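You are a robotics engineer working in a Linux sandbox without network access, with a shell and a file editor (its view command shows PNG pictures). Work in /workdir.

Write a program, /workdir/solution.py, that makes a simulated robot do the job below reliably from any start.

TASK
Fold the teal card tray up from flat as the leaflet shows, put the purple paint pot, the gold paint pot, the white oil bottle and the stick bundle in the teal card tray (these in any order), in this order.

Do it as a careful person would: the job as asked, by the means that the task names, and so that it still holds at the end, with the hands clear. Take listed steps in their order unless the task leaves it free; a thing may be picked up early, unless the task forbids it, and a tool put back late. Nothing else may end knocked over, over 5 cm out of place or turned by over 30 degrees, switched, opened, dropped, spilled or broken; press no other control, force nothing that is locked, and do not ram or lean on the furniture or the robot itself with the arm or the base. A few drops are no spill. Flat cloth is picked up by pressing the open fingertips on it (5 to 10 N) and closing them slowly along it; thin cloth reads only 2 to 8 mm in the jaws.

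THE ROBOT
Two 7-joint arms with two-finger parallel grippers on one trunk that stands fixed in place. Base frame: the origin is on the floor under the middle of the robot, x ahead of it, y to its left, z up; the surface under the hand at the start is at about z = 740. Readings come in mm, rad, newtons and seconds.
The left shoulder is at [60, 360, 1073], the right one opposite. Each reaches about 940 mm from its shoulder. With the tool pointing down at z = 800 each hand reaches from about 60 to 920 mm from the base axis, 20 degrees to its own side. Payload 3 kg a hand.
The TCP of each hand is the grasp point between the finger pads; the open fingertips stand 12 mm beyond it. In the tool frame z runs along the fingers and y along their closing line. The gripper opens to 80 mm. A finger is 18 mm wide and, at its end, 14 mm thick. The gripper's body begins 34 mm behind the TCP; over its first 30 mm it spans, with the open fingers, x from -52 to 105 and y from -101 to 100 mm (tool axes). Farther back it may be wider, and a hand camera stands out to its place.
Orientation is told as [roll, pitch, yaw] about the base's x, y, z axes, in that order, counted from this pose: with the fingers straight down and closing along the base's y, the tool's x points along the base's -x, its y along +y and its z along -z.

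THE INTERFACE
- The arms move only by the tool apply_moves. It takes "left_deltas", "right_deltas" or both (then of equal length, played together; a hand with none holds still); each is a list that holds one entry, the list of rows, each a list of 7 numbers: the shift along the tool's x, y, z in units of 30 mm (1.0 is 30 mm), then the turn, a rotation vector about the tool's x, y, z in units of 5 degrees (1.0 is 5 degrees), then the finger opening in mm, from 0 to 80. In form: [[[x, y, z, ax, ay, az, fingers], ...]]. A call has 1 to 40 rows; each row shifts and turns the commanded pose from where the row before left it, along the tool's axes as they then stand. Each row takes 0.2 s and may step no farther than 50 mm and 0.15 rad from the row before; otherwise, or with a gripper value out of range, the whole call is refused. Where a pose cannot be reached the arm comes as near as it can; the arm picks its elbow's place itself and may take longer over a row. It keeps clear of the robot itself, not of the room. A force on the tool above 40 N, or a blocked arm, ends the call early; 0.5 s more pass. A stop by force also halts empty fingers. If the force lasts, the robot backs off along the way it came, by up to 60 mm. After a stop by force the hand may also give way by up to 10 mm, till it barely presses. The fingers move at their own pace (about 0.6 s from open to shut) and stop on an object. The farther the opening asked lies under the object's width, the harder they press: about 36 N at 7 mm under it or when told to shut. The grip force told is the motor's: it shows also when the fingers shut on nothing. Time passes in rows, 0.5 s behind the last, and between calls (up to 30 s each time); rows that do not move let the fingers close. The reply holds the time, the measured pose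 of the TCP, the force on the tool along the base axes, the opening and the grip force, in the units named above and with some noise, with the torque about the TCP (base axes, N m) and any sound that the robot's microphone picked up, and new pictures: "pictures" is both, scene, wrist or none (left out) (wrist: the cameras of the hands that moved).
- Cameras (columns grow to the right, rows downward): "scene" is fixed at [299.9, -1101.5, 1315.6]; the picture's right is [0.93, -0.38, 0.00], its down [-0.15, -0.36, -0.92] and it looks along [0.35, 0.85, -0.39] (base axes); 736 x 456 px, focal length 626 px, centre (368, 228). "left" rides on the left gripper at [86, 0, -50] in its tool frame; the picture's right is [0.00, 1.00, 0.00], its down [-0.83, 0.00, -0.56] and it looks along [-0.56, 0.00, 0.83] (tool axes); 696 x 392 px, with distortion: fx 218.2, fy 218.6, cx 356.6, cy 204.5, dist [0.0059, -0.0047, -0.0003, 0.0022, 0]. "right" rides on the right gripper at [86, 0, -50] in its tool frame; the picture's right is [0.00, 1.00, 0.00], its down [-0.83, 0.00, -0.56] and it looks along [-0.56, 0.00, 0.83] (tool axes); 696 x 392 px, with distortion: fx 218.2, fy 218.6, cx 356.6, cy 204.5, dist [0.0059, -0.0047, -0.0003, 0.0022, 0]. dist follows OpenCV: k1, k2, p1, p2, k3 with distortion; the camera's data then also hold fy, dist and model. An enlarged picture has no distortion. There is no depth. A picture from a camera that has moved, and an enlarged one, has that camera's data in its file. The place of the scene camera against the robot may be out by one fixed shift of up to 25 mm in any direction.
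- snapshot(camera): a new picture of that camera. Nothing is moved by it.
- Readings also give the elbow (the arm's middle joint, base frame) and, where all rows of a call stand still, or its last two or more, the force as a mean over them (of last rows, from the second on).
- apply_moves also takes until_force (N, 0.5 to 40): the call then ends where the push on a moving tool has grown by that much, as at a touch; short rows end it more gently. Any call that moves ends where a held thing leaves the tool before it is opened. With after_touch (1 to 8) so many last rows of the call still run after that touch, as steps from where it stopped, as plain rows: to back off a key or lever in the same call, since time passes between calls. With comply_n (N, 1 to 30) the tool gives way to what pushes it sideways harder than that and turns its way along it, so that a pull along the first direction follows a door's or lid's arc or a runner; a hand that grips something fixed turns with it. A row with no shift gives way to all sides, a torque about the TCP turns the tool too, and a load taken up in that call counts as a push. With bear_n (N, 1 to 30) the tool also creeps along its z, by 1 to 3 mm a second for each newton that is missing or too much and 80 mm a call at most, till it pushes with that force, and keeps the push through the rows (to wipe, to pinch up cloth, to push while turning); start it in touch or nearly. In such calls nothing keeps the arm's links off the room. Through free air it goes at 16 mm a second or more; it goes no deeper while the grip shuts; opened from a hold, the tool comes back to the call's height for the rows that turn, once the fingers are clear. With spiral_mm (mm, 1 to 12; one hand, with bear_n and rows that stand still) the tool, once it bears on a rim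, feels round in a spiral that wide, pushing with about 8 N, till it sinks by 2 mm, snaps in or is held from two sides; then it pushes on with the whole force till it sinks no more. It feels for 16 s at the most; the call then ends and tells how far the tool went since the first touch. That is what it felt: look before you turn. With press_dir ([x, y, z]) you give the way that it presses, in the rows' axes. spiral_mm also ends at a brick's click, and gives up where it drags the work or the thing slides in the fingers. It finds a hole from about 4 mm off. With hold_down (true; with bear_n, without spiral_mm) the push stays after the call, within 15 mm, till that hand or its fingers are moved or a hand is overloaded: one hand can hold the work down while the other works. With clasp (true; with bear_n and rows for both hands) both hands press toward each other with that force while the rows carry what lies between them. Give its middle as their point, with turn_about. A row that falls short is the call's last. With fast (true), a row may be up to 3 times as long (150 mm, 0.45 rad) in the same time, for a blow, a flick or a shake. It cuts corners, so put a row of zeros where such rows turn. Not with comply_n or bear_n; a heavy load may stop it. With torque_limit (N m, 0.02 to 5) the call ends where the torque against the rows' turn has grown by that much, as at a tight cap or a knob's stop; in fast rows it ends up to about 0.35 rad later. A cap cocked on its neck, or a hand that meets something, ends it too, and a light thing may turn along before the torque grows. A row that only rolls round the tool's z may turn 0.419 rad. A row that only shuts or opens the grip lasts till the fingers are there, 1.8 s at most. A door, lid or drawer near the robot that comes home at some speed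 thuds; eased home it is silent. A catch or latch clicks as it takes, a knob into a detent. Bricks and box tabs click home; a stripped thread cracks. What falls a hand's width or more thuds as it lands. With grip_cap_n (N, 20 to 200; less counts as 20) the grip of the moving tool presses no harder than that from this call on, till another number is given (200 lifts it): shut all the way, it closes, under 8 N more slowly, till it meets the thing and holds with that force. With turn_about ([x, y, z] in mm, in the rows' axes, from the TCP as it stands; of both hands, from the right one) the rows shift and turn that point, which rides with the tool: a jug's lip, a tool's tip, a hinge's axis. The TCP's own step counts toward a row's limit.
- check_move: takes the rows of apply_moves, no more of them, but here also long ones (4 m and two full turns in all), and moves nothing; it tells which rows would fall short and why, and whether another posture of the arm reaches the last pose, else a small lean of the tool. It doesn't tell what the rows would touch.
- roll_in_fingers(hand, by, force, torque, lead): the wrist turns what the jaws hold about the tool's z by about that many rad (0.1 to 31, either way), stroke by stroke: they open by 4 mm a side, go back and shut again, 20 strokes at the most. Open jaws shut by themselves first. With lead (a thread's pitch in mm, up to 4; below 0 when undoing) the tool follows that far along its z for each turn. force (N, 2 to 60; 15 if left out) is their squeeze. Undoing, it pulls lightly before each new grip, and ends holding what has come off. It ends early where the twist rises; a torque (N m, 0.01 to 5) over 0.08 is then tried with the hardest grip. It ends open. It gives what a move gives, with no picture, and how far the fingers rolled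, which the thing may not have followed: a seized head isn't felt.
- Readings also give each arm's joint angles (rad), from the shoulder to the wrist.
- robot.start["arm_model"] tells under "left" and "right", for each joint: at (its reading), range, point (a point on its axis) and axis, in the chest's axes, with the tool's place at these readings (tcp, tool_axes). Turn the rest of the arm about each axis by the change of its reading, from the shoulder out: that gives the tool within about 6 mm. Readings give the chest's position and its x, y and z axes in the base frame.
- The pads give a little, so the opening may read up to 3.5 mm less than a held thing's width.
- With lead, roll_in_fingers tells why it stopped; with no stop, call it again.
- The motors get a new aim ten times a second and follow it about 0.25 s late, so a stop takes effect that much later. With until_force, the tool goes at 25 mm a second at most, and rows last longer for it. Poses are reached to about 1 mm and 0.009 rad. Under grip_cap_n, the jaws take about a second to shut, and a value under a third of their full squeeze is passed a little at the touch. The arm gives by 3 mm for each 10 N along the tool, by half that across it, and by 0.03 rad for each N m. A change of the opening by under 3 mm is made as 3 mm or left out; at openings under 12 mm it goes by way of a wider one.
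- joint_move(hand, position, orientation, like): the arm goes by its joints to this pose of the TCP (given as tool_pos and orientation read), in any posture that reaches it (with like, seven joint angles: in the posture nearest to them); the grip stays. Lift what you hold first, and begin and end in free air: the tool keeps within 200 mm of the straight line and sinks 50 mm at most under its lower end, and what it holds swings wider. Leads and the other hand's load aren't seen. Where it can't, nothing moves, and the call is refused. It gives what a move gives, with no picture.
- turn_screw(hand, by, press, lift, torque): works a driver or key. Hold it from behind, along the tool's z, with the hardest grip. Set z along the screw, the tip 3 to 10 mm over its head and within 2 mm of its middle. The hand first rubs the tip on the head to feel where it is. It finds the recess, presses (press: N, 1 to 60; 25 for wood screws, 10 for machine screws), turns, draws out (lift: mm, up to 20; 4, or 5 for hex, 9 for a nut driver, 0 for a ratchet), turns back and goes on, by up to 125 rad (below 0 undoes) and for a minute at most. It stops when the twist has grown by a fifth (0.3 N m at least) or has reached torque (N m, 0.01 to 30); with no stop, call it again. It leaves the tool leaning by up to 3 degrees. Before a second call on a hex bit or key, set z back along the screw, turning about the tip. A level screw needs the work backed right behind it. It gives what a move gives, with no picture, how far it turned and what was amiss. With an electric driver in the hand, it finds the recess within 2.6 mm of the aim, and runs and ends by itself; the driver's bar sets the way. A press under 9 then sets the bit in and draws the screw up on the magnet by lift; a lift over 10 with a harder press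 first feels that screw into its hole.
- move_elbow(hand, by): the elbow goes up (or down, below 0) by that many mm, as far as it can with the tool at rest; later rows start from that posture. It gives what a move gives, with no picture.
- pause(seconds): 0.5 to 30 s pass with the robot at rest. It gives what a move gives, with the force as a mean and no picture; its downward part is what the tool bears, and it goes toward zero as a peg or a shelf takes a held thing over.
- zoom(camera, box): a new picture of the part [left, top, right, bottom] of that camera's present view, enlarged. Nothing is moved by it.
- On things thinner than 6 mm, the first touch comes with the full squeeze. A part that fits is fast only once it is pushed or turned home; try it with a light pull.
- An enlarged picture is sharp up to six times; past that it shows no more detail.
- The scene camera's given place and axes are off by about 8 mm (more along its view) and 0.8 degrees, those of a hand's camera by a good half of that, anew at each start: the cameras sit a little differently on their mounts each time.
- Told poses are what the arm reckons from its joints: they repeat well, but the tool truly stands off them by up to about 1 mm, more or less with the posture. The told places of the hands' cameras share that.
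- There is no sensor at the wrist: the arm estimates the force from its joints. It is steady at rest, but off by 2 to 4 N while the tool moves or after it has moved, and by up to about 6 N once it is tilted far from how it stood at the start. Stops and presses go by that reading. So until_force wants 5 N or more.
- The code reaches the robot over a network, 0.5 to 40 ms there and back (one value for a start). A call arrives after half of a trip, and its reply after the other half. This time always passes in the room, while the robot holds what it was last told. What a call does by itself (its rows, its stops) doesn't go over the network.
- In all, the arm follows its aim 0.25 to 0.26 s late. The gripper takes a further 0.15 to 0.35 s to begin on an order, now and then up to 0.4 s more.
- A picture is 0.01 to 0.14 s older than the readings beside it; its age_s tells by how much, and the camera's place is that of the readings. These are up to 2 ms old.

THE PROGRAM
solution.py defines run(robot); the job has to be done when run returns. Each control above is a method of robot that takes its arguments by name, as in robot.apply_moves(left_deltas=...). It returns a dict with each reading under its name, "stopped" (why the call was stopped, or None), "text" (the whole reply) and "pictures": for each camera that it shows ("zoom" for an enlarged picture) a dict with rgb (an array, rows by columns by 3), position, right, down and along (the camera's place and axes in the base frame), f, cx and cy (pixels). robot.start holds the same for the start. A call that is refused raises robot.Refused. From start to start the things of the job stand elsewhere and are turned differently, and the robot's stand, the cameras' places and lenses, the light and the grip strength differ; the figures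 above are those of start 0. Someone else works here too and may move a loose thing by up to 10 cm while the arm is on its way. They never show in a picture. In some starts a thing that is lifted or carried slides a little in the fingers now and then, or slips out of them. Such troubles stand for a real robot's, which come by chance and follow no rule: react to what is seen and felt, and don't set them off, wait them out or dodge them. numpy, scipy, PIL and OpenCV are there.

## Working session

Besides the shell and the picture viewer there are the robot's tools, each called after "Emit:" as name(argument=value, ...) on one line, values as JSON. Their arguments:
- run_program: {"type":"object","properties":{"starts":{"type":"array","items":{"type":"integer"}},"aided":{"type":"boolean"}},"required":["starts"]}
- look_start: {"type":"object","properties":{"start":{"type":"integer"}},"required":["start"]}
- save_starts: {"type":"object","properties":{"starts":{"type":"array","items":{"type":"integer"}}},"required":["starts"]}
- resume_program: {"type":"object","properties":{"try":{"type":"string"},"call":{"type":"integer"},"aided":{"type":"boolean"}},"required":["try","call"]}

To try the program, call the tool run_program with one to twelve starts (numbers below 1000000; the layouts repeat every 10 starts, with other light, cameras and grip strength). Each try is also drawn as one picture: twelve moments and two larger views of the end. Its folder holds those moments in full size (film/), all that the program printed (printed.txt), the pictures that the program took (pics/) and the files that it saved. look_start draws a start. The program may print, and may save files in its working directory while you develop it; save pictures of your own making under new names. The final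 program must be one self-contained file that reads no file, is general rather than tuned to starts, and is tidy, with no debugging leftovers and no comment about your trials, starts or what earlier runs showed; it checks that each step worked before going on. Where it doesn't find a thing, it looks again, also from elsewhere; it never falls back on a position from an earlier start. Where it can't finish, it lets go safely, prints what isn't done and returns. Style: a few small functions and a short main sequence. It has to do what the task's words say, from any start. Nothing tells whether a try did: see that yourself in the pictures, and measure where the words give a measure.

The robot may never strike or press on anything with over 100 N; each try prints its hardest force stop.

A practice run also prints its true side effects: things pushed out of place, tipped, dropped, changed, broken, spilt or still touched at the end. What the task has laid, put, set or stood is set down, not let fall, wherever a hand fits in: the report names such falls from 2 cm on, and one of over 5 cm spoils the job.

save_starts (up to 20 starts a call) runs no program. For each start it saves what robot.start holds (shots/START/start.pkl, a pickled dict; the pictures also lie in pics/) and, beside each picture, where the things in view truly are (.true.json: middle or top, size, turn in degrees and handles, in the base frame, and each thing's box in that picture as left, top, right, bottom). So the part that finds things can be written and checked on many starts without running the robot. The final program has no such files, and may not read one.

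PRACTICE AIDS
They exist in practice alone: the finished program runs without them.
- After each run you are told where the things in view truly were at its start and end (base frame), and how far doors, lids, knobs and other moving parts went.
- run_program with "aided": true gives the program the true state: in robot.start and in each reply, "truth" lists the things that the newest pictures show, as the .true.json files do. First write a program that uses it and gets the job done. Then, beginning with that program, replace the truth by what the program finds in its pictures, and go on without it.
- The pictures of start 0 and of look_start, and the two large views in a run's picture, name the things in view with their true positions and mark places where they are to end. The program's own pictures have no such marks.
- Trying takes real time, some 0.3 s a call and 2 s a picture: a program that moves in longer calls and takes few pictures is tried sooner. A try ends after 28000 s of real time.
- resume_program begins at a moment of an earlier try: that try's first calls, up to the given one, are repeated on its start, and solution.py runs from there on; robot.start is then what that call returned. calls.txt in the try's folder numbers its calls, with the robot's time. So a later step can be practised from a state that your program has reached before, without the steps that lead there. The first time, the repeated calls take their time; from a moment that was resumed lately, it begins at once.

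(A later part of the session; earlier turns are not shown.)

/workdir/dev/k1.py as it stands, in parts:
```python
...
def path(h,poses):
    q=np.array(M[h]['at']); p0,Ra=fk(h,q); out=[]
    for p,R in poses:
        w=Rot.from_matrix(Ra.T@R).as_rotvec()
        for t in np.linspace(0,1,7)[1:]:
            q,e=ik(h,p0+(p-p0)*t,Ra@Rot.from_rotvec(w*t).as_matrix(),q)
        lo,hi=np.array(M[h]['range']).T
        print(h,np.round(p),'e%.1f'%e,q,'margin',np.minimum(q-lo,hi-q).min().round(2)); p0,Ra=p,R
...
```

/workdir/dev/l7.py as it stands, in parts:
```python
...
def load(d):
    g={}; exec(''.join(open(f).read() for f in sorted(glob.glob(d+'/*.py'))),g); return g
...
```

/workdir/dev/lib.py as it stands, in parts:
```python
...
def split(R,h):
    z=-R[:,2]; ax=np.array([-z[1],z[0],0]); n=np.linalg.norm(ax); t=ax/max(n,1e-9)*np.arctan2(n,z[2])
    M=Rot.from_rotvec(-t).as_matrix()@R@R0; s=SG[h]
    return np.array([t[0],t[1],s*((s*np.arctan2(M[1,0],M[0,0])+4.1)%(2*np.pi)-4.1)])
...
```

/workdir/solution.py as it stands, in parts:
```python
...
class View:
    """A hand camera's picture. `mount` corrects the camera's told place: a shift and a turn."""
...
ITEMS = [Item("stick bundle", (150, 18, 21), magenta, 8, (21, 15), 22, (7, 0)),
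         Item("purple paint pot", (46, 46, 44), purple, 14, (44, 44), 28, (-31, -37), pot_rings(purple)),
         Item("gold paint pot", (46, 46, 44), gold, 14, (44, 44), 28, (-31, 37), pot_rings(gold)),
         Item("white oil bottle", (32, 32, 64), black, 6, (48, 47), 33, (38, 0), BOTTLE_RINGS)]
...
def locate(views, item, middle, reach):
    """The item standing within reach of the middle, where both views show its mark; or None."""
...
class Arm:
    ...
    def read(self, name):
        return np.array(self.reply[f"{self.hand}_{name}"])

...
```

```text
truly, parts that move: teal card tray left inner wall turns from 90 (shut) to 0 (open) degrees: 0 at the start, 0 to 109.6 on the way, 89.5 at the end; teal card tray left wall top turns from 90 (shut) to 0 (open) degrees: 0 at the start, 0 to 98.9 on the way, 89.7 at the end; teal card tray left outer wall turns from 90 (shut) to 0 (open) degrees: 0 at the start, 0 to 90.7 on the way, 89.5 at the end; teal card tray left front ear turns from 90 (shut) to 0 (open) degrees: 0 at the start, -7.2 to 156.2 on the way, 89.5 at the end; teal card tray left back ear turns from 90 (shut) to 0 (open) degrees: 0 at the start, -7.8 to 156 on the way, 89.5 at the end; teal card tray right back ear turns from 90 (shut) to 0 (open) degrees: 0 at the start, -7.8 to 154.7 on the way, 89.5 at the end; teal card tray back wall turns from 90 (shut) to 0 (open) degrees: 0 at the start, 0 to 138.3 on the way, 90.1 at the end; teal card tray front wall turns from 90 (shut) to 0 (open) degrees: 0 at the start, 0 to 138 on the way, 89.8 at the end

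start 74503: the program ran to its end; ended at 859 s after 437 calls; force stops 0; side effects: none; picture: runs/054_start74503/film.png
truly, at the start (base frame, mm): teal card tray middle [766.0, 4.0, 741.0], turned -89.0 degrees; purple paint pot middle [684.0, 316.0, 771.0], turned -106.0 degrees; teal card tray inside top [770.0, 4.0, 743.0], turned -89.0 degrees; gold paint pot middle [790.0, 285.0, 771.0], turned -106.0 degrees; white oil bottle middle [666.0, -372.0, 781.0], turned -82.0 degrees; stick bundle middle [800.0, -353.0, 759.0], turned 8.0 degrees; violet bottle cap middle [490.0, -715.0, 778.0], turned 4.0 degrees; violet paint bottle middle [493.0, -758.0, 778.0], turned 4.0 degrees; violet bottle lid middle [489.0, -705.0, 778.0], turned to 0.0 degrees (shut 0.0, open 150.0); teal paint bottle middle [389.0, -746.0, 778.0], turned 2.0 degrees; teal bottle cap middle [388.0, -703.0, 778.0], turned 2.0 degrees; copper jar cap middle [540.0, -714.0, 787.0], turned 2.0 degrees; teal bottle lid middle [387.0, -693.0, 778.0], turned to 0.0 degrees (shut 0.0, open 150.0); copper paint jar middle [542.0, -758.0, 787.0], turned 2.0 degrees; berry bottle cap middle [594.0, -715.0, 778.0], turned 6.0 degrees; berry bottle lid middle [593.0, -705.0, 778.0], turned to 0.0 degrees (shut 0.0, open 150.0)
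truly, at the end (base frame, mm): teal card tray middle [644.0, -31.0, 741.0], turned 90.0 degrees; purple paint pot middle [611.0, -68.0, 765.0], turned -107.0 degrees; teal card tray inside top [640.0, -31.0, 743.0], turned 90.0 degrees; gold paint pot middle [612.0, 6.0, 765.0], turned -107.0 degrees; white oil bottle middle [683.0, -34.0, 775.0], turned -82.0 degrees; stick bundle middle [652.0, -32.0, 753.0], turned 89.0 degrees; pot board middle [732.0, 302.0, 744.0], turned -106.0 degrees; sundries board middle [750.0, -360.0, 744.0], turned -82.0 degrees; teal card tray left wall top middle [643.0, -126.0, 794.0], turned to 90.8 degrees (shut 90.0, open 0.0); teal card tray left outer wall middle [643.0, -130.0, 768.0], turned to 89.5 degrees (shut 90.0, open 0.0); teal card tray right wall top middle [644.0, 64.0, 794.0], turned to 92.1 degrees (shut 90.0, open 0.0); teal card tray left inner wall middle [643.0, -123.0, 768.0], turned to 88.4 degrees (shut 90.0, open 0.0); teal card tray left front ear middle [677.0, -127.0, 767.0], turned to 89.5 degrees (shut 90.0, open 0.0); teal card tray right front ear middle [679.0, 64.0, 767.0], turned to 89.5 degrees (shut 90.0, open 0.0); teal card tray right outer wall middle [644.0, 67.0, 768.0], turned to 89.5 degrees (shut 90.0, open 0.0); teal card tray right inner wall middle [644.0, 60.0, 768.0], turned to 87.1 degrees (shut 90.0, open 0.0)
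truly, parts that move: violet bottle lid turns from 0 (shut) to 150 (open) degrees: 0 at the start, 0 to 0 on the way, 0 at the end; teal bottle lid turns from 0 (shut) to 150 (open) degrees: 0 at the start, 0 to 0 on the way, 0 at the end; berry bottle lid turns from 0 (shut) to 150 (open) degrees: 0 at the start, 0 to 0 on the way, 0 at the end; teal card tray left front ear turns from 90 (shut) to 0 (open) degrees: 0 at the start, -6.7 to 156.9 on the way, 89.5 at the end; teal card tray left inner wall turns from 90 (shut) to 0 (open) degrees: 0 at the start, 0 to 110.3 on the way, 88.4 at the end; teal card tray right front ear turns from 90 (shut) to 0 (open) degrees: 0 at the start, -6.7 to 154.7 on the way, 89.5 at the end; teal card tray left wall top turns from 90 (shut) to 0 (open) degrees: 0 at the start, 0 to 99.5 on the way, 90.8 at the end; teal card tray right inner wall turns from 90 (shut) to 0 (open) degrees: 0 at the start, 0 to 109.4 on the way, 87.1 at the end

start 85614: the program ran to its end; ended at 856 s after 436 calls; force stops 0; side effects: none; picture: runs/054_start85614/film.png
truly, at the start (base frame, mm): teal card tray middle [730.0, -63.0, 741.0], turned 87.0 degrees; purple paint pot middle [830.0, 375.0, 771.0], turned 131.0 degrees; teal card tray inside top [726.0, -63.0, 743.0], turned 87.0 degrees; gold paint pot middle [746.0, 303.0, 771.0], turned 131.0 degrees; white oil bottle middle [676.0, -387.0, 781.0], turned -91.0 degrees; stick bundle middle [811.0, -390.0, 759.0], turned -1.0 degrees; teal card tray right inner wall middle [739.0, 121.0, 741.0], turned to 0.0 degrees (shut 90.0, open 0.0); teal card tray right back ear middle [649.0, 63.0, 741.0], turned to 0.0 degrees (shut 90.0, open 0.0);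 teal card tray right wall top middle [737.0, 91.0, 741.0], turned to 0.0 degrees (shut 90.0, open 0.0); teal card tray left back ear middle [637.0, -181.0, 741.0], turned to 0.0 degrees (shut 90.0, open 0.0); pot board middle [792.0, 343.0, 744.0], turned 131.0 degrees; teal card tray right outer wall middle [736.0, 62.0, 741.0], turned to 0.0 degrees (shut 90.0, open 0.0); teal card tray back wall middle [642.0, -59.0, 741.0], turned to 0.0 degrees (shut 90.0, open 0.0); teal card tray left outer wall middle [724.0, -188.0, 741.0], turned to 0.0 degrees (shut 90.0, open 0.0); teal card tray left wall top middle [722.0, -218.0, 741.0], turned to 0.0 degrees (shut 90.0, open 0.0); teal card tray right front ear middle [822.0, 54.0, 741.0], turned to 0.0 degrees (shut 90.0, open 0.0)
truly, at the end (base frame, mm): teal card tray middle [644.0, -57.0, 741.0], turned -90.0 degrees; purple paint pot middle [614.0, -95.0, 765.0], turned 132.0 degrees; teal card tray inside top [648.0, -57.0, 743.0], turned -90.0 degrees; gold paint pot middle [613.0, -21.0, 765.0], turned 132.0 degrees; white oil bottle middle [682.0, -56.0, 775.0], turned -91.0 degrees; stick bundle middle [652.0, -59.0, 753.0], turned 91.0 degrees; pot board middle [792.0, 342.0, 744.0], turned 131.0 degrees; teal card tray right wall top middle [645.0, -152.0, 794.0], turned to 94.4 degrees (shut 90.0, open 0.0); sundries board middle [761.0, -389.0, 744.0], turned -91.0 degrees; teal card tray right outer wall middle [645.0, -156.0, 768.0], turned to 89.5 degrees (shut 90.0, open 0.0); teal card tray left wall top middle [644.0, 38.0, 794.0], turned to 91.1 degrees (shut 90.0, open 0.0); teal card tray left back ear middle [678.0, 38.0, 767.0], turned to 89.5 degrees (shut 90.0, open 0.0); teal card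 tray left outer wall middle [644.0, 41.0, 768.0], turned to 89.5 degrees (shut 90.0, open 0.0); teal card tray left inner wall middle [644.0, 34.0, 768.0], turned to 88.1 degrees (shut 90.0, open 0.0); teal card tray front wall middle [583.0, -57.0, 768.0], turned to 90.6 degrees (shut 90.0, open 0.0); teal card tray back wall middle [706.0, -57.0, 768.0], turned to 90.1 degrees (shut 90.0, open 0.0)
truly, parts that move: teal card tray right inner wall turns from 90 (shut) to 0 (open) degrees: 0 at the start, 0 to 108.6 on the way, 84.9 at the end; teal card tray right back ear turns from 90 (shut) to 0 (open) degrees: 0 at the start, -9 to 158.9 on the way, 89.5 at the end; teal card tray right wall top turns from 90 (shut) to 0 (open) degrees: 0 at the start, 0 to 99.3 on the way, 94.4 at the end; teal card tray left back ear turns from 90 (shut) to 0 (open) degrees: 0 at the start, -9 to 153.7 on the way, 89.5 at the end; teal card tray right outer wall turns from 90 (shut) to 0 (open) degrees: 0 at the start, 0 to 90.6 on the way, 89.5 at the end; teal card tray back wall turns from 90 (shut) to 0 (open) degrees: 0 at the start, 0 to 138.9 on the way, 90.1 at the end; teal card tray left outer wall turns from 90 (shut) to 0 (open) degrees: 0 at the start, 0 to 90.7 on the way, 89.5 at the end; teal card tray left wall top turns from 90 (shut) to 0 (open) degrees: 0 at the start, 0 to 99.1 on the way, 91.1 at the end

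start 96725: the program ran to its end; ended at 857 s after 436 calls; force stops 0; side effects: none; picture: runs/054_start96725/film.png
truly, at the start (base frame, mm): teal card tray middle [726.0, 32.0, 741.0], turned -106.0 degrees; purple paint pot middle [819.0, 296.0, 771.0], turned 75.0 degrees; teal card tray inside top [730.0, 31.0, 743.0], turned -106.0 degrees; gold paint pot middle [713.0, 325.0, 771.0], turned 75.0 degrees; white oil bottle middle [705.0, -398.0, 781.0], turned -76.0 degrees; stick bundle middle [836.0, -364.0, 759.0], turned 14.0 degrees; teal card tray left front ear middle [675.0, 173.0, 741.0], turned to 0.0 degrees (shut 90.0, open 0.0); teal card tray right inner wall middle [677.0, -145.0, 741.0], turned to 0.0 degrees (shut 90.0, open 0.0); teal card tray right front ear middle [610.0, -62.0, 741.0], turned to 0.0 degrees (shut 90.0, open 0.0); teal card tray front wall middle [641.0, 56.0, 741.0], turned to 0.0 degrees (shut 90.0, open 0.0); teal card tray right wall top middle [685.0, -117.0, 741.0], turned to 0.0 degrees (shut 90.0, open 0.0); teal card tray right outer wall middle [693.0, -88.0, 741.0], turned to 0.0 degrees (shut 90.0, open 0.0); teal card tray left outer wall middle [759.0, 153.0, 741.0], turned to 0.0 degrees (shut 90.0, open 0.0); teal card tray left wall top middle [767.0, 182.0, 741.0], turned to 0.0 degrees (shut 90.0, open 0.0); teal card tray left inner wall middle [775.0, 210.0, 741.0], turned to 0.0 degrees (shut 90.0, open 0.0); pot board middle [771.0, 309.0, 744.0], turned 75.0 degrees
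truly, at the end (base frame, mm): teal card tray middle [644.0, -30.0, 741.0], turned 90.0 degrees; purple paint pot middle [616.0, -68.0, 765.0], turned 76.0 degrees; teal card tray inside top [640.0, -30.0, 743.0], turned 90.0 degrees; gold paint pot middle [612.0, 5.0, 765.0], turned 76.0 degrees; white oil bottle middle [682.0, -28.0, 775.0], turned -75.0 degrees; stick bundle middle [652.0, -33.0, 753.0], turned 91.0 degrees; pot board middle [771.0, 309.0, 744.0], turned 75.0 degrees; teal card tray left wall top middle [645.0, -125.0, 794.0], turned to 94.6 degrees (shut 90.0, open 0.0); sundries board middle [787.0, -377.0, 744.0], turned -76.0 degrees; teal card tray left outer wall middle [645.0, -128.0, 768.0], turned to 89.5 degrees (shut 90.0, open 0.0); teal card tray right wall top middle [643.0, 65.0, 794.0], turned to 92.6 degrees (shut 90.0, open 0.0); teal card tray left inner wall middle [645.0, -121.0, 768.0], turned to 84.6 degrees (shut 90.0, open 0.0); teal card tray right front ear middle [678.0, 66.0, 767.0], turned to 89.5 degrees (shut 90.0, open 0.0); teal card tray left front ear middle [679.0, -125.0, 767.0], turned to 89.5 degrees (shut 90.0, open 0.0); teal card tray right outer wall middle [643.0, 69.0, 768.0], turned to 89.5 degrees (shut 90.0, open 0.0); teal card tray right inner wall middle [643.0, 62.0, 768.0], turned to 86.6 degrees (shut 90.0, open 0.0)
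truly, parts that move: teal card tray left front ear turns from 90 (shut) to 0 (open) degrees: 0 at the start, -10.4 to 154.8 on the way, 89.5 at the end; teal card tray right inner wall turns from 90 (shut) to 0 (open) degrees: 0 at the start, 0 to 109.1 on the way, 86.6 at the end; teal card tray right front ear turns from 90 (shut) to 0 (open) degrees: 0 at the start, -10.4 to 155.3 on the way, 89.5 at the end; teal card tray front wall turns from 90 (shut) to 0 (open) degrees: 0 at the start, 0 to 139.6 on the way, 90.1 at the end; teal card tray right wall top turns from 90 (shut) to 0 (open) degrees: 0 at the start, 0 to 99.1 on the way, 92.6 at the end; teal card tray right outer wall turns from 90 (shut) to 0 (open) degrees: 0 at the start, 0 to 90.8 on the way, 89.5 at the end; teal card tray left outer wall turns from 90 (shut) to 0 (open) degrees: 0 at the start, 0 to 90.5 on the way, 89.5 at the end; teal card tray left wall top turns from 90 (shut) to 0 (open) degrees: 0 at the start, 0 to 99.5 on the way, 94.6 at the end

start 17836: the program ran to its end; ended at 850 s after 436 calls; force stops 0; side effects: none; picture: runs/054_start17836/film.png
truly, at the start (base frame, mm): teal card tray middle [733.0, 10.0, 741.0], turned 76.0 degrees; purple paint pot middle [703.0, 328.0, 771.0], turned -102.0 degrees; teal card tray inside top [730.0, 11.0, 743.0], turned 76.0 degrees; gold paint pot middle [811.0, 306.0, 771.0], turned -102.0 degrees; white oil bottle middle [682.0, -324.0, 781.0], turned -91.0 degrees; stick bundle middle [817.0, -327.0, 759.0], turned -1.0 degrees; teal card tray left inner wall middle [689.0, -169.0, 741.0], turned to 0.0 degrees (shut 90.0, open 0.0); sundries board middle [767.0, -326.0, 744.0], turned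 -91.0 degrees; teal card tray left wall top middle [696.0, -140.0, 741.0], turned to 0.0 degrees (shut 90.0, open 0.0); teal card tray left back ear middle [620.0, -87.0, 741.0], turned to 0.0 degrees (shut 90.0, open 0.0); teal card tray left outer wall middle [703.0, -111.0, 741.0], turned to 0.0 degrees (shut 90.0, open 0.0); teal card tray right back ear middle [679.0, 150.0, 741.0], turned to 0.0 degrees (shut 90.0, open 0.0); teal card tray left front ear middle [788.0, -130.0, 741.0], turned to 0.0 degrees (shut 90.0, open 0.0); pot board middle [752.0, 318.0, 744.0], turned -102.0 degrees; teal card tray right inner wall middle [778.0, 189.0, 741.0], turned to 0.0 degrees (shut 90.0, open 0.0); teal card tray right wall top middle [771.0, 160.0, 741.0], turned to 0.0 degrees (shut 90.0, open 0.0)
truly, at the end (base frame, mm): teal card tray middle [644.0, -3.0, 741.0], turned -90.0 degrees; purple paint pot middle [617.0, -42.0, 765.0], turned -100.0 degrees; teal card tray inside top [648.0, -3.0, 743.0], turned -90.0 degrees; gold paint pot middle [615.0, 33.0, 765.0], turned -100.0 degrees; white oil bottle middle [682.0, -4.0, 775.0], turned -90.0 degrees; stick bundle middle [653.0, -5.0, 753.0], turned 91.0 degrees; pot board middle [752.0, 318.0, 744.0], turned -102.0 degrees; sundries board middle [767.0, -326.0, 744.0], turned -91.0 degrees; teal card tray left wall top middle [644.0, 92.0, 794.0], turned to 91.5 degrees (shut 90.0, open 0.0); teal card tray left back ear middle [678.0, 92.0, 767.0], turned to 89.5 degrees (shut 90.0, open 0.0); teal card tray left outer wall middle [644.0, 96.0, 768.0], turned to 89.5 degrees (shut 90.0, open 0.0); teal card tray left inner wall middle [644.0, 88.0, 768.0], turned to 87.7 degrees (shut 90.0, open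 0.0); teal card tray right wall top middle [645.0, -98.0, 794.0], turned to 92.9 degrees (shut 90.0, open 0.0); teal card tray right outer wall middle [645.0, -102.0, 768.0], turned to 89.5 degrees (shut 90.0, open 0.0); teal card tray right inner wall middle [645.0, -94.0, 768.0], turned to 86.3 degrees (shut 90.0, open 0.0); teal card tray right back ear middle [679.0, -98.0, 767.0], turned to 89.5 degrees (shut 90.0, open 0.0)
truly, parts that move: teal card tray left inner wall turns from 90 (shut) to 0 (open) degrees: 0 at the start, 0 to 110.2 on the way, 87.7 at the end; teal card tray left wall top turns from 90 (shut) to 0 (open) degrees: 0 at the start, 0 to 99.3 on the way, 91.5 at the end; teal card tray left back ear turns from 90 (shut) to 0 (open) degrees: 0 at the start, -10.7 to 158.2 on the way, 89.5 at the end; teal card tray left outer wall turns from 90 (shut) to 0 (open) degrees: 0 at the start, 0 to 90.7 on the way, 89.5 at the end; teal card tray right back ear turns from 90 (shut) to 0 (open) degrees: 0 at the start, -10.7 to 154.9 on the way, 89.5 at the end; teal card tray left front ear turns from 90 (shut) to 0 (open) degrees: 0 at the start, -10.6 to 154.8 on the way, 89.5 at the end; teal card tray right inner wall turns from 90 (shut) to 0 (open) degrees: 0 at the start, 0 to 109.8 on the way, 86.3 at the end; teal card tray right wall top turns from 90 (shut) to 0 (open) degrees: 0 at the start, 0 to 99.5 on the way, 92.9 at the end

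start 28947: the program ran to its end; ended at 856 s after 436 calls; force stops 0; side effects: none; picture: runs/054_start28947/film.png
truly, at the start (base frame, mm): teal card tray middle [718.0, -61.0, 741.0], turned -93.0 degrees; purple paint pot middle [702.0, 305.0, 771.0], turned -99.0 degrees; teal card tray inside top [722.0, -61.0, 743.0], turned -93.0 degrees; gold paint pot middle [811.0, 288.0, 771.0], turned -99.0 degrees; white oil bottle middle [686.0, -358.0, 781.0], turned -81.0 degrees; stick bundle middle [819.0, -336.0, 759.0], turned 9.0 degrees; teal card tray right inner wall middle [707.0, -245.0, 741.0], turned to 0.0 degrees (shut 90.0, open 0.0); teal card tray right front ear middle [624.0, -178.0, 741.0], turned to 0.0 degrees (shut 90.0, open 0.0); teal card tray right wall top middle [709.0, -216.0, 741.0], turned to 0.0 degrees (shut 90.0, open 0.0); teal card tray right outer wall middle [711.0, -186.0, 741.0], turned to 0.0 degrees (shut 90.0, open 0.0); sundries board middle [770.0, -344.0, 744.0], turned -81.0 degrees; teal card tray right back ear middle [797.0, -188.0, 741.0], turned to 0.0 degrees (shut 90.0, open 0.0); teal card tray left front ear middle [638.0, 65.0, 741.0], turned to 0.0 degrees (shut 90.0, open 0.0); teal card tray front wall middle [629.0, -56.0, 741.0], turned to 0.0 degrees (shut 90.0, open 0.0); teal card tray left inner wall middle [728.0, 123.0, 741.0], turned to 0.0 degrees (shut 90.0, open 0.0); teal card tray left wall top middle [726.0, 93.0, 741.0], turned to 0.0 degrees (shut 90.0, open 0.0)
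truly, at the end (base frame, mm): teal card tray middle [644.0, -21.0, 741.0], turned 90.0 degrees; purple paint pot middle [615.0, -59.0, 765.0], turned -99.0 degrees; teal card tray inside top [640.0, -21.0, 743.0], turned 90.0 degrees; gold paint pot middle [615.0, 16.0, 765.0], turned -99.0 degrees; white oil bottle middle [682.0, -20.0, 775.0], turned -80.0 degrees; stick bundle middle [652.0, -23.0, 753.0], turned 91.0 degrees; pot board middle [752.0, 297.0, 744.0], turned -99.0 degrees; sundries board middle [770.0, -344.0, 744.0], turned -81.0 degrees; teal card tray left wall top middle [645.0, -116.0, 794.0], turned to 92.3 degrees (shut 90.0, open 0.0); teal card tray right wall top middle [644.0, 74.0, 794.0], turned to 92.7 degrees (shut 90.0, open 0.0); teal card tray right front ear middle [679.0, 74.0, 767.0], turned to 89.5 degrees (shut 90.0, open 0.0); teal card tray left outer wall middle [645.0, -119.0, 768.0], turned to 89.5 degrees (shut 90.0, open 0.0); teal card tray right outer wall middle [644.0, 78.0, 768.0], turned to 89.5 degrees (shut 90.0, open 0.0); teal card tray left inner wall middle [645.0, -112.0, 768.0], turned to 87.0 degrees (shut 90.0, open 0.0); teal card tray right inner wall middle [644.0, 71.0, 768.0], turned to 86.5 degrees (shut 90.0, open 0.0); teal card tray left front ear middle [679.0, -116.0, 767.0], turned to 89.5 degrees (shut 90.0, open 0.0)
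truly, parts that move: teal card tray right inner wall turns from 90 (shut) to 0 (open) degrees: 0 at the start, 0 to 109.4 on the way, 86.5 at the end; teal card tray right front ear turns from 90 (shut) to 0 (open) degrees: 0 at the start, -7.9 to 156.7 on the way, 89.5 at the end; teal card tray right wall top turns from 90 (shut) to 0 (open) degrees: 0 at the start, 0 to 98.4 on the way, 92.7 at the end; teal card tray right outer wall turns from 90 (shut) to 0 (open) degrees: 0 at the start, 0 to 90.7 on the way, 89.5 at the end; teal card tray right back ear turns from 90 (shut) to 0 (open) degrees: 0 at the start, -7.7 to 156.1 on the way, 89.5 at the end; teal card tray left front ear turns from 90 (shut) to 0 (open) degrees: 0 at the start, -7.9 to 156.2 on the way, 89.5 at the end; teal card tray front wall turns from 90 (shut) to 0 (open) degrees: 0 at the start, 0 to 138.4 on the way, 90.1 at the end; teal card tray left inner wall turns from 90 (shut) to 0 (open) degrees: 0 at the start, 0 to 110.5 on the way, 87 at the end

start 39058: the program ran to its end; ended at 862 s after 436 calls; force stops 0; side effects: none; picture: runs/054_start39058/film.png
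truly, at the start (base frame, mm): teal card tray middle [738.0, -124.0, 741.0], turned -90.0 degrees; purple paint pot middle [834.0, 317.0, 771.0], turned 90.0 degrees; teal card tray inside top [742.0, -124.0, 743.0], turned -90.0 degrees; gold paint pot middle [724.0, 317.0, 771.0], turned 90.0 degrees; white oil bottle middle [666.0, -402.0, 781.0], turned -89.0 degrees; stick bundle middle [801.0, -400.0, 759.0], turned 1.0 degrees; teal card tray right front ear middle [653.0, -246.0, 741.0], turned to 0.0 degrees (shut 90.0, open 0.0); teal card tray left front ear middle [651.0, -2.0, 741.0], turned to 0.0 degrees (shut 90.0, open 0.0); teal card tray front wall middle [650.0, -124.0, 741.0], turned to 0.0 degrees (shut 90.0, open 0.0); teal card tray right wall top middle [740.0, -278.0, 741.0], turned to 0.0 degrees (shut 90.0, open 0.0); teal card tray right inner wall middle [740.0, -308.0, 741.0], turned to 0.0 degrees (shut 90.0, open 0.0); teal card tray right outer wall middle [739.0, -249.0, 741.0], turned to 0.0 degrees (shut 90.0, open 0.0); teal card tray left inner wall middle [737.0, 61.0, 741.0], turned to 0.0 degrees (shut 90.0, open 0.0); teal card tray left wall top middle [737.0, 31.0, 741.0], turned to 0.0 degrees (shut 90.0, open 0.0); sundries board middle [751.0, -401.0, 744.0], turned -89.0 degrees; teal card tray left outer wall middle [737.0, 1.0, 741.0], turned to 0.0 degrees (shut 90.0, open 0.0)
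truly, at the end (base frame, mm): teal card tray middle [643.0, -39.0, 741.0], turned 90.0 degrees; purple paint pot middle [613.0, -76.0, 765.0], turned 90.0 degrees; teal card tray inside top [639.0, -39.0, 743.0], turned 90.0 degrees; gold paint pot middle [613.0, -2.0, 765.0], turned 91.0 degrees; white oil bottle middle [680.0, -38.0, 775.0], turned -84.0 degrees; stick bundle middle [650.0, -39.0, 753.0], turned 91.0 degrees; pot board middle [784.0, 317.0, 744.0], turned 90.0 degrees; sundries board middle [751.0, -401.0, 744.0], turned -89.0 degrees; teal card tray left wall top middle [643.0, -134.0, 794.0], turned to 93.5 degrees (shut 90.0, open 0.0); teal card tray left outer wall middle [643.0, -137.0, 768.0], turned to 89.5 degrees (shut 90.0, open 0.0); teal card tray right wall top middle [642.0, 56.0, 795.0], turned to 88.0 degrees (shut 90.0, open 0.0); teal card tray right front ear middle [677.0, 57.0, 767.0], turned to 89.5 degrees (shut 90.0, open 0.0); teal card tray right outer wall middle [642.0, 60.0, 768.0], turned to 89.5 degrees (shut 90.0, open 0.0); teal card tray right inner wall middle [642.0, 53.0, 769.0], turned to 91.3 degrees (shut 90.0, open 0.0); teal card tray back wall middle [581.0, -39.0, 768.0], turned to 90.2 degrees (shut 90.0, open 0.0); teal card tray front wall middle [704.0, -38.0, 768.0], turned to 90.1 degrees (shut 90.0, open 0.0)
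truly, parts that move: teal card tray right front ear turns from 90 (shut) to 0 (open) degrees: 0 at the start, -8.1 to 155.2 on the way, 89.5 at the end; teal card tray left front ear turns from 90 (shut) to 0 (open) degrees: 0 at the start, -8.1 to 154.4 on the way, 89.5 at the end; teal card tray front wall turns from 90 (shut) to 0 (open) degrees: 0 at the start, 0 to 138.5 on the way, 90.1 at the end; teal card tray right wall top turns from 90 (shut) to 0 (open) degrees: 0 at the start, 0 to 98.3 on the way, 88 at the end; teal card tray right inner wall turns from 90 (shut) to 0 (open) degrees: 0 at the start, 0 to 109.2 on the way, 91.3 at the end; teal card tray right outer wall turns from 90 (shut) to 0 (open) degrees: 0 at the start, 0 to 90.6 on the way, 89.5 at the end; teal card tray left inner wall turns from 90 (shut) to 0 (open) degrees: 0 at the start, 0 to 110.2 on the way, 85.7 at the end; teal card tray left wall top turns from 90 (shut) to 0 (open) degrees: 0 at the start, 0 to 99.2 on the way, 93.5 at the end

start 40169: the program ran to its end; ended at 865 s after 436 calls; force stops 0; side effects: none; picture: runs/054_start40169/film.png
truly, at the start (base frame, mm): teal card tray middle [736.0, -86.0, 741.0], turned 102.0 degrees; purple paint pot middle [710.0, 320.0, 771.0], turned -41.0 degrees; teal card tray inside top [732.0, -86.0, 743.0], turned 102.0 degrees; gold paint pot middle [782.0, 403.0, 771.0], turned -41.0 degrees; white oil bottle middle [672.0, -367.0, 781.0], turned -97.0 degrees; stick bundle middle [806.0, -384.0, 759.0], turned -7.0 degrees; teal card tray right inner wall middle [698.0, 95.0, 741.0], turned to 0.0 degrees (shut 90.0, open 0.0); teal card tray right wall top middle [704.0, 66.0, 741.0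], turned to 0.0 degrees (shut 90.0, open 0.0); pot board middle [743.0, 358.0, 744.0], turned -41.0 degrees; teal card tray right outer wall middle [710.0, 37.0, 741.0], turned to 0.0 degrees (shut 90.0, open 0.0); teal card tray right back ear middle [626.0, 16.0, 741.0], turned to 0.0 degrees (shut 90.0, open 0.0); teal card tray right front ear middle [796.0, 52.0, 741.0], turned to 0.0 degrees (shut 90.0, open 0.0); teal card tray left back ear middle [676.0, -223.0, 741.0], turned to 0.0 degrees (shut 90.0, open 0.0); sundries board middle [756.0, -378.0, 744.0], turned -97.0 degrees; teal card tray left inner wall middle [774.0, -266.0, 741.0], turned to 0.0 degrees (shut 90.0, open 0.0); teal card tray left wall top middle [768.0, -237.0, 741.0], turned to 0.0 degrees (shut 90.0, open 0.0)
truly, at the end (base frame, mm): teal card tray middle [644.0, -41.0, 741.0], turned -90.0 degrees; purple paint pot middle [614.0, -77.0, 765.0], turned -41.0 degrees; teal card tray inside top [648.0, -41.0, 743.0], turned -90.0 degrees; gold paint pot middle [615.0, -4.0, 765.0], turned -41.0 degrees; white oil bottle middle [682.0, -41.0, 775.0], turned -98.0 degrees; stick bundle middle [652.0, -42.0, 753.0], turned 90.0 degrees; pot board middle [743.0, 358.0, 744.0], turned -41.0 degrees; sundries board middle [756.0, -378.0, 744.0], turned -97.0 degrees; teal card tray right wall top middle [644.0, -136.0, 794.0], turned to 91.8 degrees (shut 90.0, open 0.0); teal card tray right outer wall middle [644.0, -139.0, 768.0], turned to 89.5 degrees (shut 90.0, open 0.0); teal card tray left wall top middle [644.0, 55.0, 794.0], turned to 92.4 degrees (shut 90.0, open 0.0); teal card tray left back ear middle [679.0, 54.0, 767.0], turned to 89.5 degrees (shut 90.0, open 0.0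); teal card tray left outer wall middle [645.0, 58.0, 768.0], turned to 89.5 degrees (shut 90.0, open 0.0); teal card tray left inner wall middle [644.0, 51.0, 768.0], turned to 86.9 degrees (shut 90.0, open 0.0); teal card tray front wall middle [583.0, -40.0, 768.0], turned to 90.6 degrees (shut 90.0, open 0.0); teal card tray back wall middle [706.0, -41.0, 768.0], turned to 90.0 degrees (shut 90.0, open 0.0)
truly, parts that move: teal card tray right inner wall turns from 90 (shut) to 0 (open) degrees: 0 at the start, 0 to 108.8 on the way, 87.4 at the end; teal card tray right wall top turns from 90 (shut) to 0 (open) degrees: 0 at the start, 0 to 99.1 on the way, 91.8 at the end; teal card tray right outer wall turns from 90 (shut) to 0 (open) degrees: 0 at the start, 0 to 90.6 on the way, 89.5 at the end; teal card tray right back ear turns from 90 (shut) to 0 (open) degrees: 0 at the start, -9.1 to 157.3 on the way, 89.5 at the end; teal card tray right front ear turns from 90 (shut) to 0 (open) degrees: 0 at the start, -7.9 to 155 on the way, 89.5 at the end; teal card tray left back ear turns from 90 (shut) to 0 (open) degrees: 0 at the start, -9.1 to 154.1 on the way, 89.5 at the end; teal card tray left inner wall turns from 90 (shut) to 0 (open) degrees: 0 at the start, 0 to 109.4 on the way, 86.9 at the end; teal card tray left wall top turns from 90 (shut) to 0 (open) degrees: 0 at the start, 0 to 98.6 on the way, 92.4 at the end

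start 51234: the program ran to its end; ended at 893 s after 470 calls; force stops 0; side effects: none; picture: runs/054_start51234/film.png
truly, at the start (base frame, mm): teal card tray middle [730.0, -63.0, 741.0], turned 87.0 degrees; purple paint pot middle [830.0, 375.0, 771.0], turned 131.0 degrees; teal card tray inside top [726.0, -63.0, 743.0], turned 87.0 degrees; gold paint pot middle [746.0, 303.0, 771.0], turned 131.0 degrees; white oil bottle middle [676.0, -387.0, 781.0], turned -91.0 degrees; stick bundle middle [811.0, -390.0, 759.0], turned -1.0 degrees; teal card tray right inner wall middle [739.0, 121.0, 741.0], turned to 0.0 degrees (shut 90.0, open 0.0); teal card tray right back ear middle [649.0, 63.0, 741.0], turned to 0.0 degrees (shut 90.0, open 0.0); teal card tray right wall top middle [737.0, 91.0, 741.0], turned to 0.0 degrees (shut 90.0, open 0.0); teal card tray right outer wall middle [736.0, 62.0, 741.0], turned to 0.0 degrees (shut 90.0, open 0.0); teal card tray left back ear middle [637.0, -181.0, 741.0], turned to 0.0 degrees (shut 90.0, open 0.0); teal card tray left inner wall middle [721.0, -247.0, 741.0], turned to 0.0 degrees (shut 90.0, open 0.0); teal card tray left wall top middle [722.0, -218.0, 741.0], turned to 0.0 degrees (shut 90.0, open 0.0); teal card tray left outer wall middle [724.0, -188.0, 741.0], turned to 0.0 degrees (shut 90.0, open 0.0); pot board middle [792.0, 343.0, 744.0], turned 131.0 degrees; teal card tray right front ear middle [822.0, 54.0, 741.0], turned to 0.0 degrees (shut 90.0, open 0.0)
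truly, at the end (base frame, mm): teal card tray middle [645.0, -56.0, 741.0], turned -90.0 degrees; purple paint pot middle [615.0, -93.0, 765.0], turned 130.0 degrees; teal card tray inside top [649.0, -56.0, 743.0], turned -90.0 degrees; gold paint pot middle [614.0, -19.0, 765.0], turned 132.0 degrees; white oil bottle middle [683.0, -57.0, 775.0], turned -91.0 degrees; stick bundle middle [653.0, -59.0, 753.0], turned 90.0 degrees; pot board middle [792.0, 342.0, 744.0], turned 131.0 degrees; teal card tray right wall top middle [645.0, -151.0, 794.0], turned to 92.9 degrees (shut 90.0, open 0.0); sundries board middle [761.0, -389.0, 744.0], turned -91.0 degrees; teal card tray right outer wall middle [645.0, -155.0, 768.0], turned to 89.5 degrees (shut 90.0, open 0.0); teal card tray left wall top middle [645.0, 39.0, 795.0], turned to 90.2 degrees (shut 90.0, open 0.0); teal card tray left outer wall middle [645.0, 42.0, 768.0], turned to 89.5 degrees (shut 90.0, open 0.0); teal card tray left inner wall middle [645.0, 35.0, 768.0], turned to 89.1 degrees (shut 90.0, open 0.0); teal card tray front wall middle [584.0, -56.0, 768.0], turned to 90.1 degrees (shut 90.0, open 0.0); teal card tray back wall middle [707.0, -56.0, 768.0], turned to 90.2 degrees (shut 90.0, open 0.0); berry bottle lid middle [593.0, -705.0, 778.0], turned to 0.0 degrees (shut 0.0, open 150.0)
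truly, parts that move: teal card tray right inner wall turns from 90 (shut) to 0 (open) degrees: 0 at the start, 0 to 109.1 on the way, 86.3 at the end; teal card tray right back ear turns from 90 (shut) to 0 (open) degrees: 0 at the start, -7.3 to 156 on the way, 89.5 at the end; teal card tray right wall top turns from 90 (shut) to 0 (open) degrees: 0 at the start, 0 to 99.2 on the way, 92.9 at the end; teal card tray right outer wall turns from 90 (shut) to 0 (open) degrees: 0 at the start, 0 to 90.6 on the way, 89.5 at the end; teal card tray left back ear turns from 90 (shut) to 0 (open) degrees: 0 at the start, -7.3 to 153.1 on the way, 89.5 at the end; teal card tray left inner wall turns from 90 (shut) to 0 (open) degrees: 0 at the start, 0 to 109.7 on the way, 89.1 at the end; teal card tray left wall top turns from 90 (shut) to 0 (open) degrees: 0 at the start, 0 to 98.9 on the way, 90.2 at the end; teal card tray left outer wall turns from 90 (shut) to 0 (open) degrees: 0 at the start, 0 to 90.7 on the way, 89.5 at the end
purple paint pot: it is not in the fingers

start 62347: the program ran to its end; ended at 862 s after 436 calls; force stops 0; side effects: none; picture: runs/054_start62347/film.png
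truly, at the start (base frame, mm): teal card tray middle [718.0, -61.0, 741.0], turned -93.0 degrees; purple paint pot middle [702.0, 305.0, 771.0], turned -99.0 degrees; teal card tray inside top [722.0, -61.0, 743.0], turned -93.0 degrees; gold paint pot middle [811.0, 288.0, 771.0], turned -99.0 degrees; white oil bottle middle [686.0, -358.0, 781.0], turned -81.0 degrees; stick bundle middle [819.0, -336.0, 759.0], turned 9.0 degrees; copper paint jar middle [542.0, -758.0, 787.0], turned 2.0 degrees; violet paint bottle middle [493.0, -758.0, 778.0], turned 4.0 degrees; copper jar cap middle [540.0, -714.0, 787.0], turned 2.0 degrees; berry paint bottle middle [599.0, -758.0, 778.0], turned 6.0 degrees; violet bottle cap middle [490.0, -715.0, 778.0], turned 4.0 degrees; violet bottle lid middle [489.0, -705.0, 778.0], turned to 0.0 degrees (shut 0.0, open 150.0); berry bottle cap middle [594.0, -715.0, 778.0], turned 6.0 degrees; teal paint bottle middle [389.0, -746.0, 778.0], turned 2.0 degrees; berry bottle lid middle [593.0, -705.0, 778.0], turned to 0.0 degrees (shut 0.0, open 150.0); teal bottle cap middle [388.0, -703.0, 778.0], turned 2.0 degrees
truly, at the end (base frame, mm): teal card tray middle [644.0, -22.0, 741.0], turned 90.0 degrees; purple paint pot middle [614.0, -61.0, 765.0], turned -98.0 degrees; teal card tray inside top [640.0, -22.0, 743.0], turned 90.0 degrees; gold paint pot middle [613.0, 13.0, 765.0], turned -99.0 degrees; white oil bottle middle [682.0, -23.0, 775.0], turned -80.0 degrees; stick bundle middle [653.0, -25.0, 753.0], turned 90.0 degrees; pot board middle [752.0, 297.0, 744.0], turned -99.0 degrees; sundries board middle [770.0, -344.0, 744.0], turned -81.0 degrees; teal card tray left wall top middle [645.0, -117.0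, 794.0], turned to 92.0 degrees (shut 90.0, open 0.0); teal card tray right wall top middle [643.0, 73.0, 794.0], turned to 92.6 degrees (shut 90.0, open 0.0); teal card tray right front ear middle [678.0, 73.0, 767.0], turned to 89.5 degrees (shut 90.0, open 0.0); teal card tray left outer wall middle [645.0, -121.0, 768.0], turned to 89.5 degrees (shut 90.0, open 0.0); teal card tray right outer wall middle [643.0, 76.0, 768.0], turned to 89.5 degrees (shut 90.0, open 0.0); teal card tray left inner wall middle [645.0, -114.0, 768.0], turned to 87.3 degrees (shut 90.0, open 0.0); teal card tray right inner wall middle [643.0, 69.0, 768.0], turned to 86.7 degrees (shut 90.0, open 0.0); teal card tray left front ear middle [679.0, -117.0, 767.0], turned to 89.5 degrees (shut 90.0, open 0.0)
truly, parts that move: violet bottle lid turns from 0 (shut) to 150 (open) degrees: 0 at the start, 0 to 0 on the way, 0 at the end; berry bottle lid turns from 0 (shut) to 150 (open) degrees: 0 at the start, 0 to 0 on the way, 0 at the end; teal card tray left inner wall turns from 90 (shut) to 0 (open) degrees: 0 at the start, 0 to 110.2 on the way, 87.3 at the end; teal card tray left wall top turns from 90 (shut) to 0 (open) degrees: 0 at the start, 0 to 99.3 on the way, 92 at the end; teal card tray left front ear turns from 90 (shut) to 0 (open) degrees: 0 at the start, -7.9 to 156.2 on the way, 89.5 at the end; teal card tray left outer wall turns from 90 (shut) to 0 (open) degrees: 0 at the start, 0 to 90.5 on the way, 89.5 at the end; teal card tray right outer wall turns from 90 (shut) to 0 (open) degrees: 0 at the start, 0 to 90.8 on the way, 89.5 at the end; teal card tray right wall top turns from 90 (shut) to 0 (open) degrees: 0 at the start, 0 to 98.7 on the way, 92.6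 at the end
```

```bash
cd /workdir/runs; for d in 054_start41270 054_start51234; do ls $d $d/film | tr '\n' ' '; echo; done; python3 - <<'E'
import glob,json,os,re
from PIL import Image, ImageDraw
import numpy as np
exec(open('/workdir/solution.py').read())
def V(f):
    j=json.load(open(f)); j={k:np.array(v) if isinstance(v,list) else v for k,v in j.items()}; j['rgb']=np.array(Image.open(f[:-4]+'png').convert('RGB'))
    return View(j,np.zeros(6))
for d,it in (('054_start41270',ITEMS[2]),('054_start51234',ITEMS[1])):
    fs=sorted(glob.glob(d+'/pics/*_left.json'),key=lambda f:int(os.path.basename(f).split('_')[0]))
    P=[np.array(json.load(open(f))['position']) for f in fs]
    for i in range(1,len(fs)):
        if abs(np.linalg.norm(P[i]-P[i-1])-82.5)<2 and P[i][1]>150:
            s=locate([V(fs[i-1]),V(fs[i])],it,[750,300],[210,290])
            print(d[-5:],os.path.basename(fs[i]),np.int32(P[i]),s and np.int32(s.foot))
E
```

```text
054_start41270: calls.txt film film.png pics printed.txt solution.py  054_start41270/film: 00_0s.png 01_32s.png 02_75s.png 03_110s.png 04_162s.png 05_203s.png 06_300s.png 07_376s.png 08_526s.png 09_652s.png 10_849s.png 11_903s.png 
054_start51234: calls.txt film film.png pics printed.txt solution.py  054_start51234/film: 00_0s.png 01_46s.png 02_70s.png 03_119s.png 04_157s.png 05_219s.png 06_279s.png 07_392s.png 08_486s.png 09_669s.png 10_784s.png 11_893s.png 
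41270 327_left.json [ 663  300 1008] [792 332 740]
41270 367_left.json [ 662  300 1008] [792 332 740]
41270 372_left.json [588 382 922] None
41270 406_left.json [ 664  300 1008] [792 332 740]
41270 409_left.json [689 255 943] [793 332 740]
41270 411_left.json [689 335 922] [792 331 740]
41270 439_left.json [ 663  300 1008] [735 345 741]
41270 442_left.json [632 267 942] [736 345 740]
41270 444_left.json [632 347 922] [735 345 740]
41270 478_left.json [ 663  300 1007] None
41270 518_left.json [ 663  300 1008] None
51234 005_left.json [ 593  198 1002] None
51234 331_left.json [ 662  299 1009] [829 375 745]
51234 370_left.json [ 663  300 1009] [830 376 744]
51234 375_left.json [731 374 923] [829 376 745]
51234 403_left.json [ 663  300 1009] [791 342 743]
51234 406_left.json [692 260 942] [788 342 747]
51234 408_left.json [691 340 922] [789 343 745]
51234 443_left.json [ 663  299 1009] None
51234 448_left.json [648 302 923] None
51234 482_left.json [ 663  299 1009] None
51234 521_left.json [ 663  300 1009] None
```

```bash
cd /workdir/runs; python3 - <<'E'
import glob,os
from PIL import Image, ImageDraw
ds=sorted(glob.glob('054_*')); W=Image.new('RGB',(1280,900))
for k,d in enumerate(ds):
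    f=sorted(glob.glob(d+'/film/*'))
    f=[x for x in f if 'scene' in x or True]
    im=Image.open(d+'/film.png').crop((960,400,1280,600)) if False else None
    last=[x for x in f if os.path.basename(x)[0].isdigit()][-1] if any(os.path.basename(x)[0].isdigit() for x in f) else f[-1]
    im=Image.open(last).convert('RGB'); w,h=im.size
    im=im.crop((int(w*.15),int(h*.2),int(w*.65),int(h*.95))).resize((320,300)); ImageDraw.Draw(im).text((4,4),d[9:]+' '+os.path.basename(last),fill='yellow')
    W.paste(im,(k%4*320,k//4*300))
W.save('/tmp/ends.png')
E
```

```text
(no output)
```

View /tmp/ends.png

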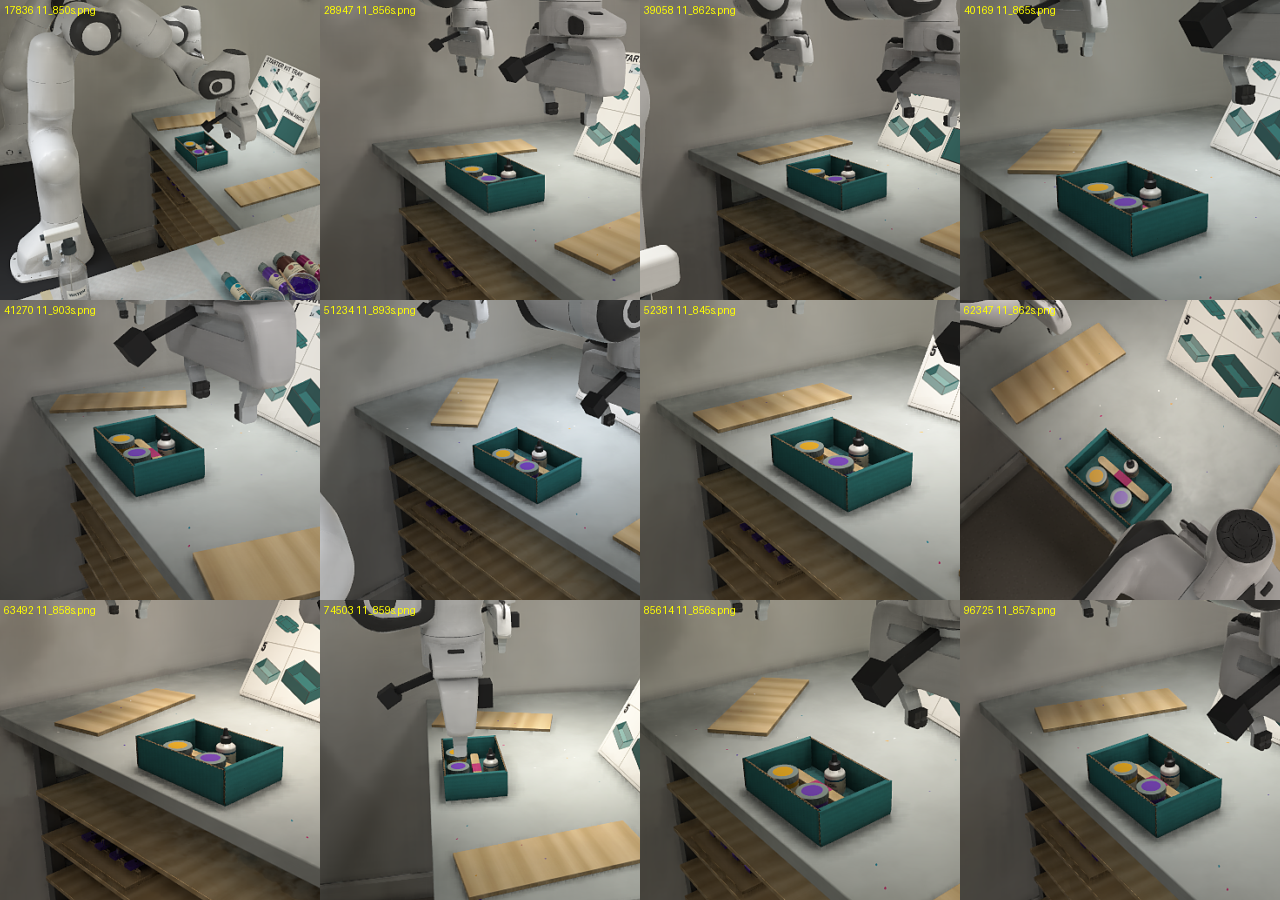

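```bash
cd /workdir/dev; cp ../solution.py solution_054.py; grep -n '^41[0-9]\|^42[0-2]' ../runs/054_start41270/calls.txt | cut -c1-150 | head -14; ./mk2 dbg.py
```

```text
410:410 823.8 s joint_move
411:411 825.9 s apply_moves
412:412 827.8 s joint_move
413:413 829.5 s apply_moves
414:414 829.6 s snapshot
415:415 829.7 s snapshot
416:416 831.7 s apply_moves
417:417 834.4 s apply_moves
418:418 834.4 s snapshot
419:419 835.8 s apply_moves
420:420 835.9 s snapshot
421:421 836.7 s apply_moves
422:422 838.8 s apply_moves
```

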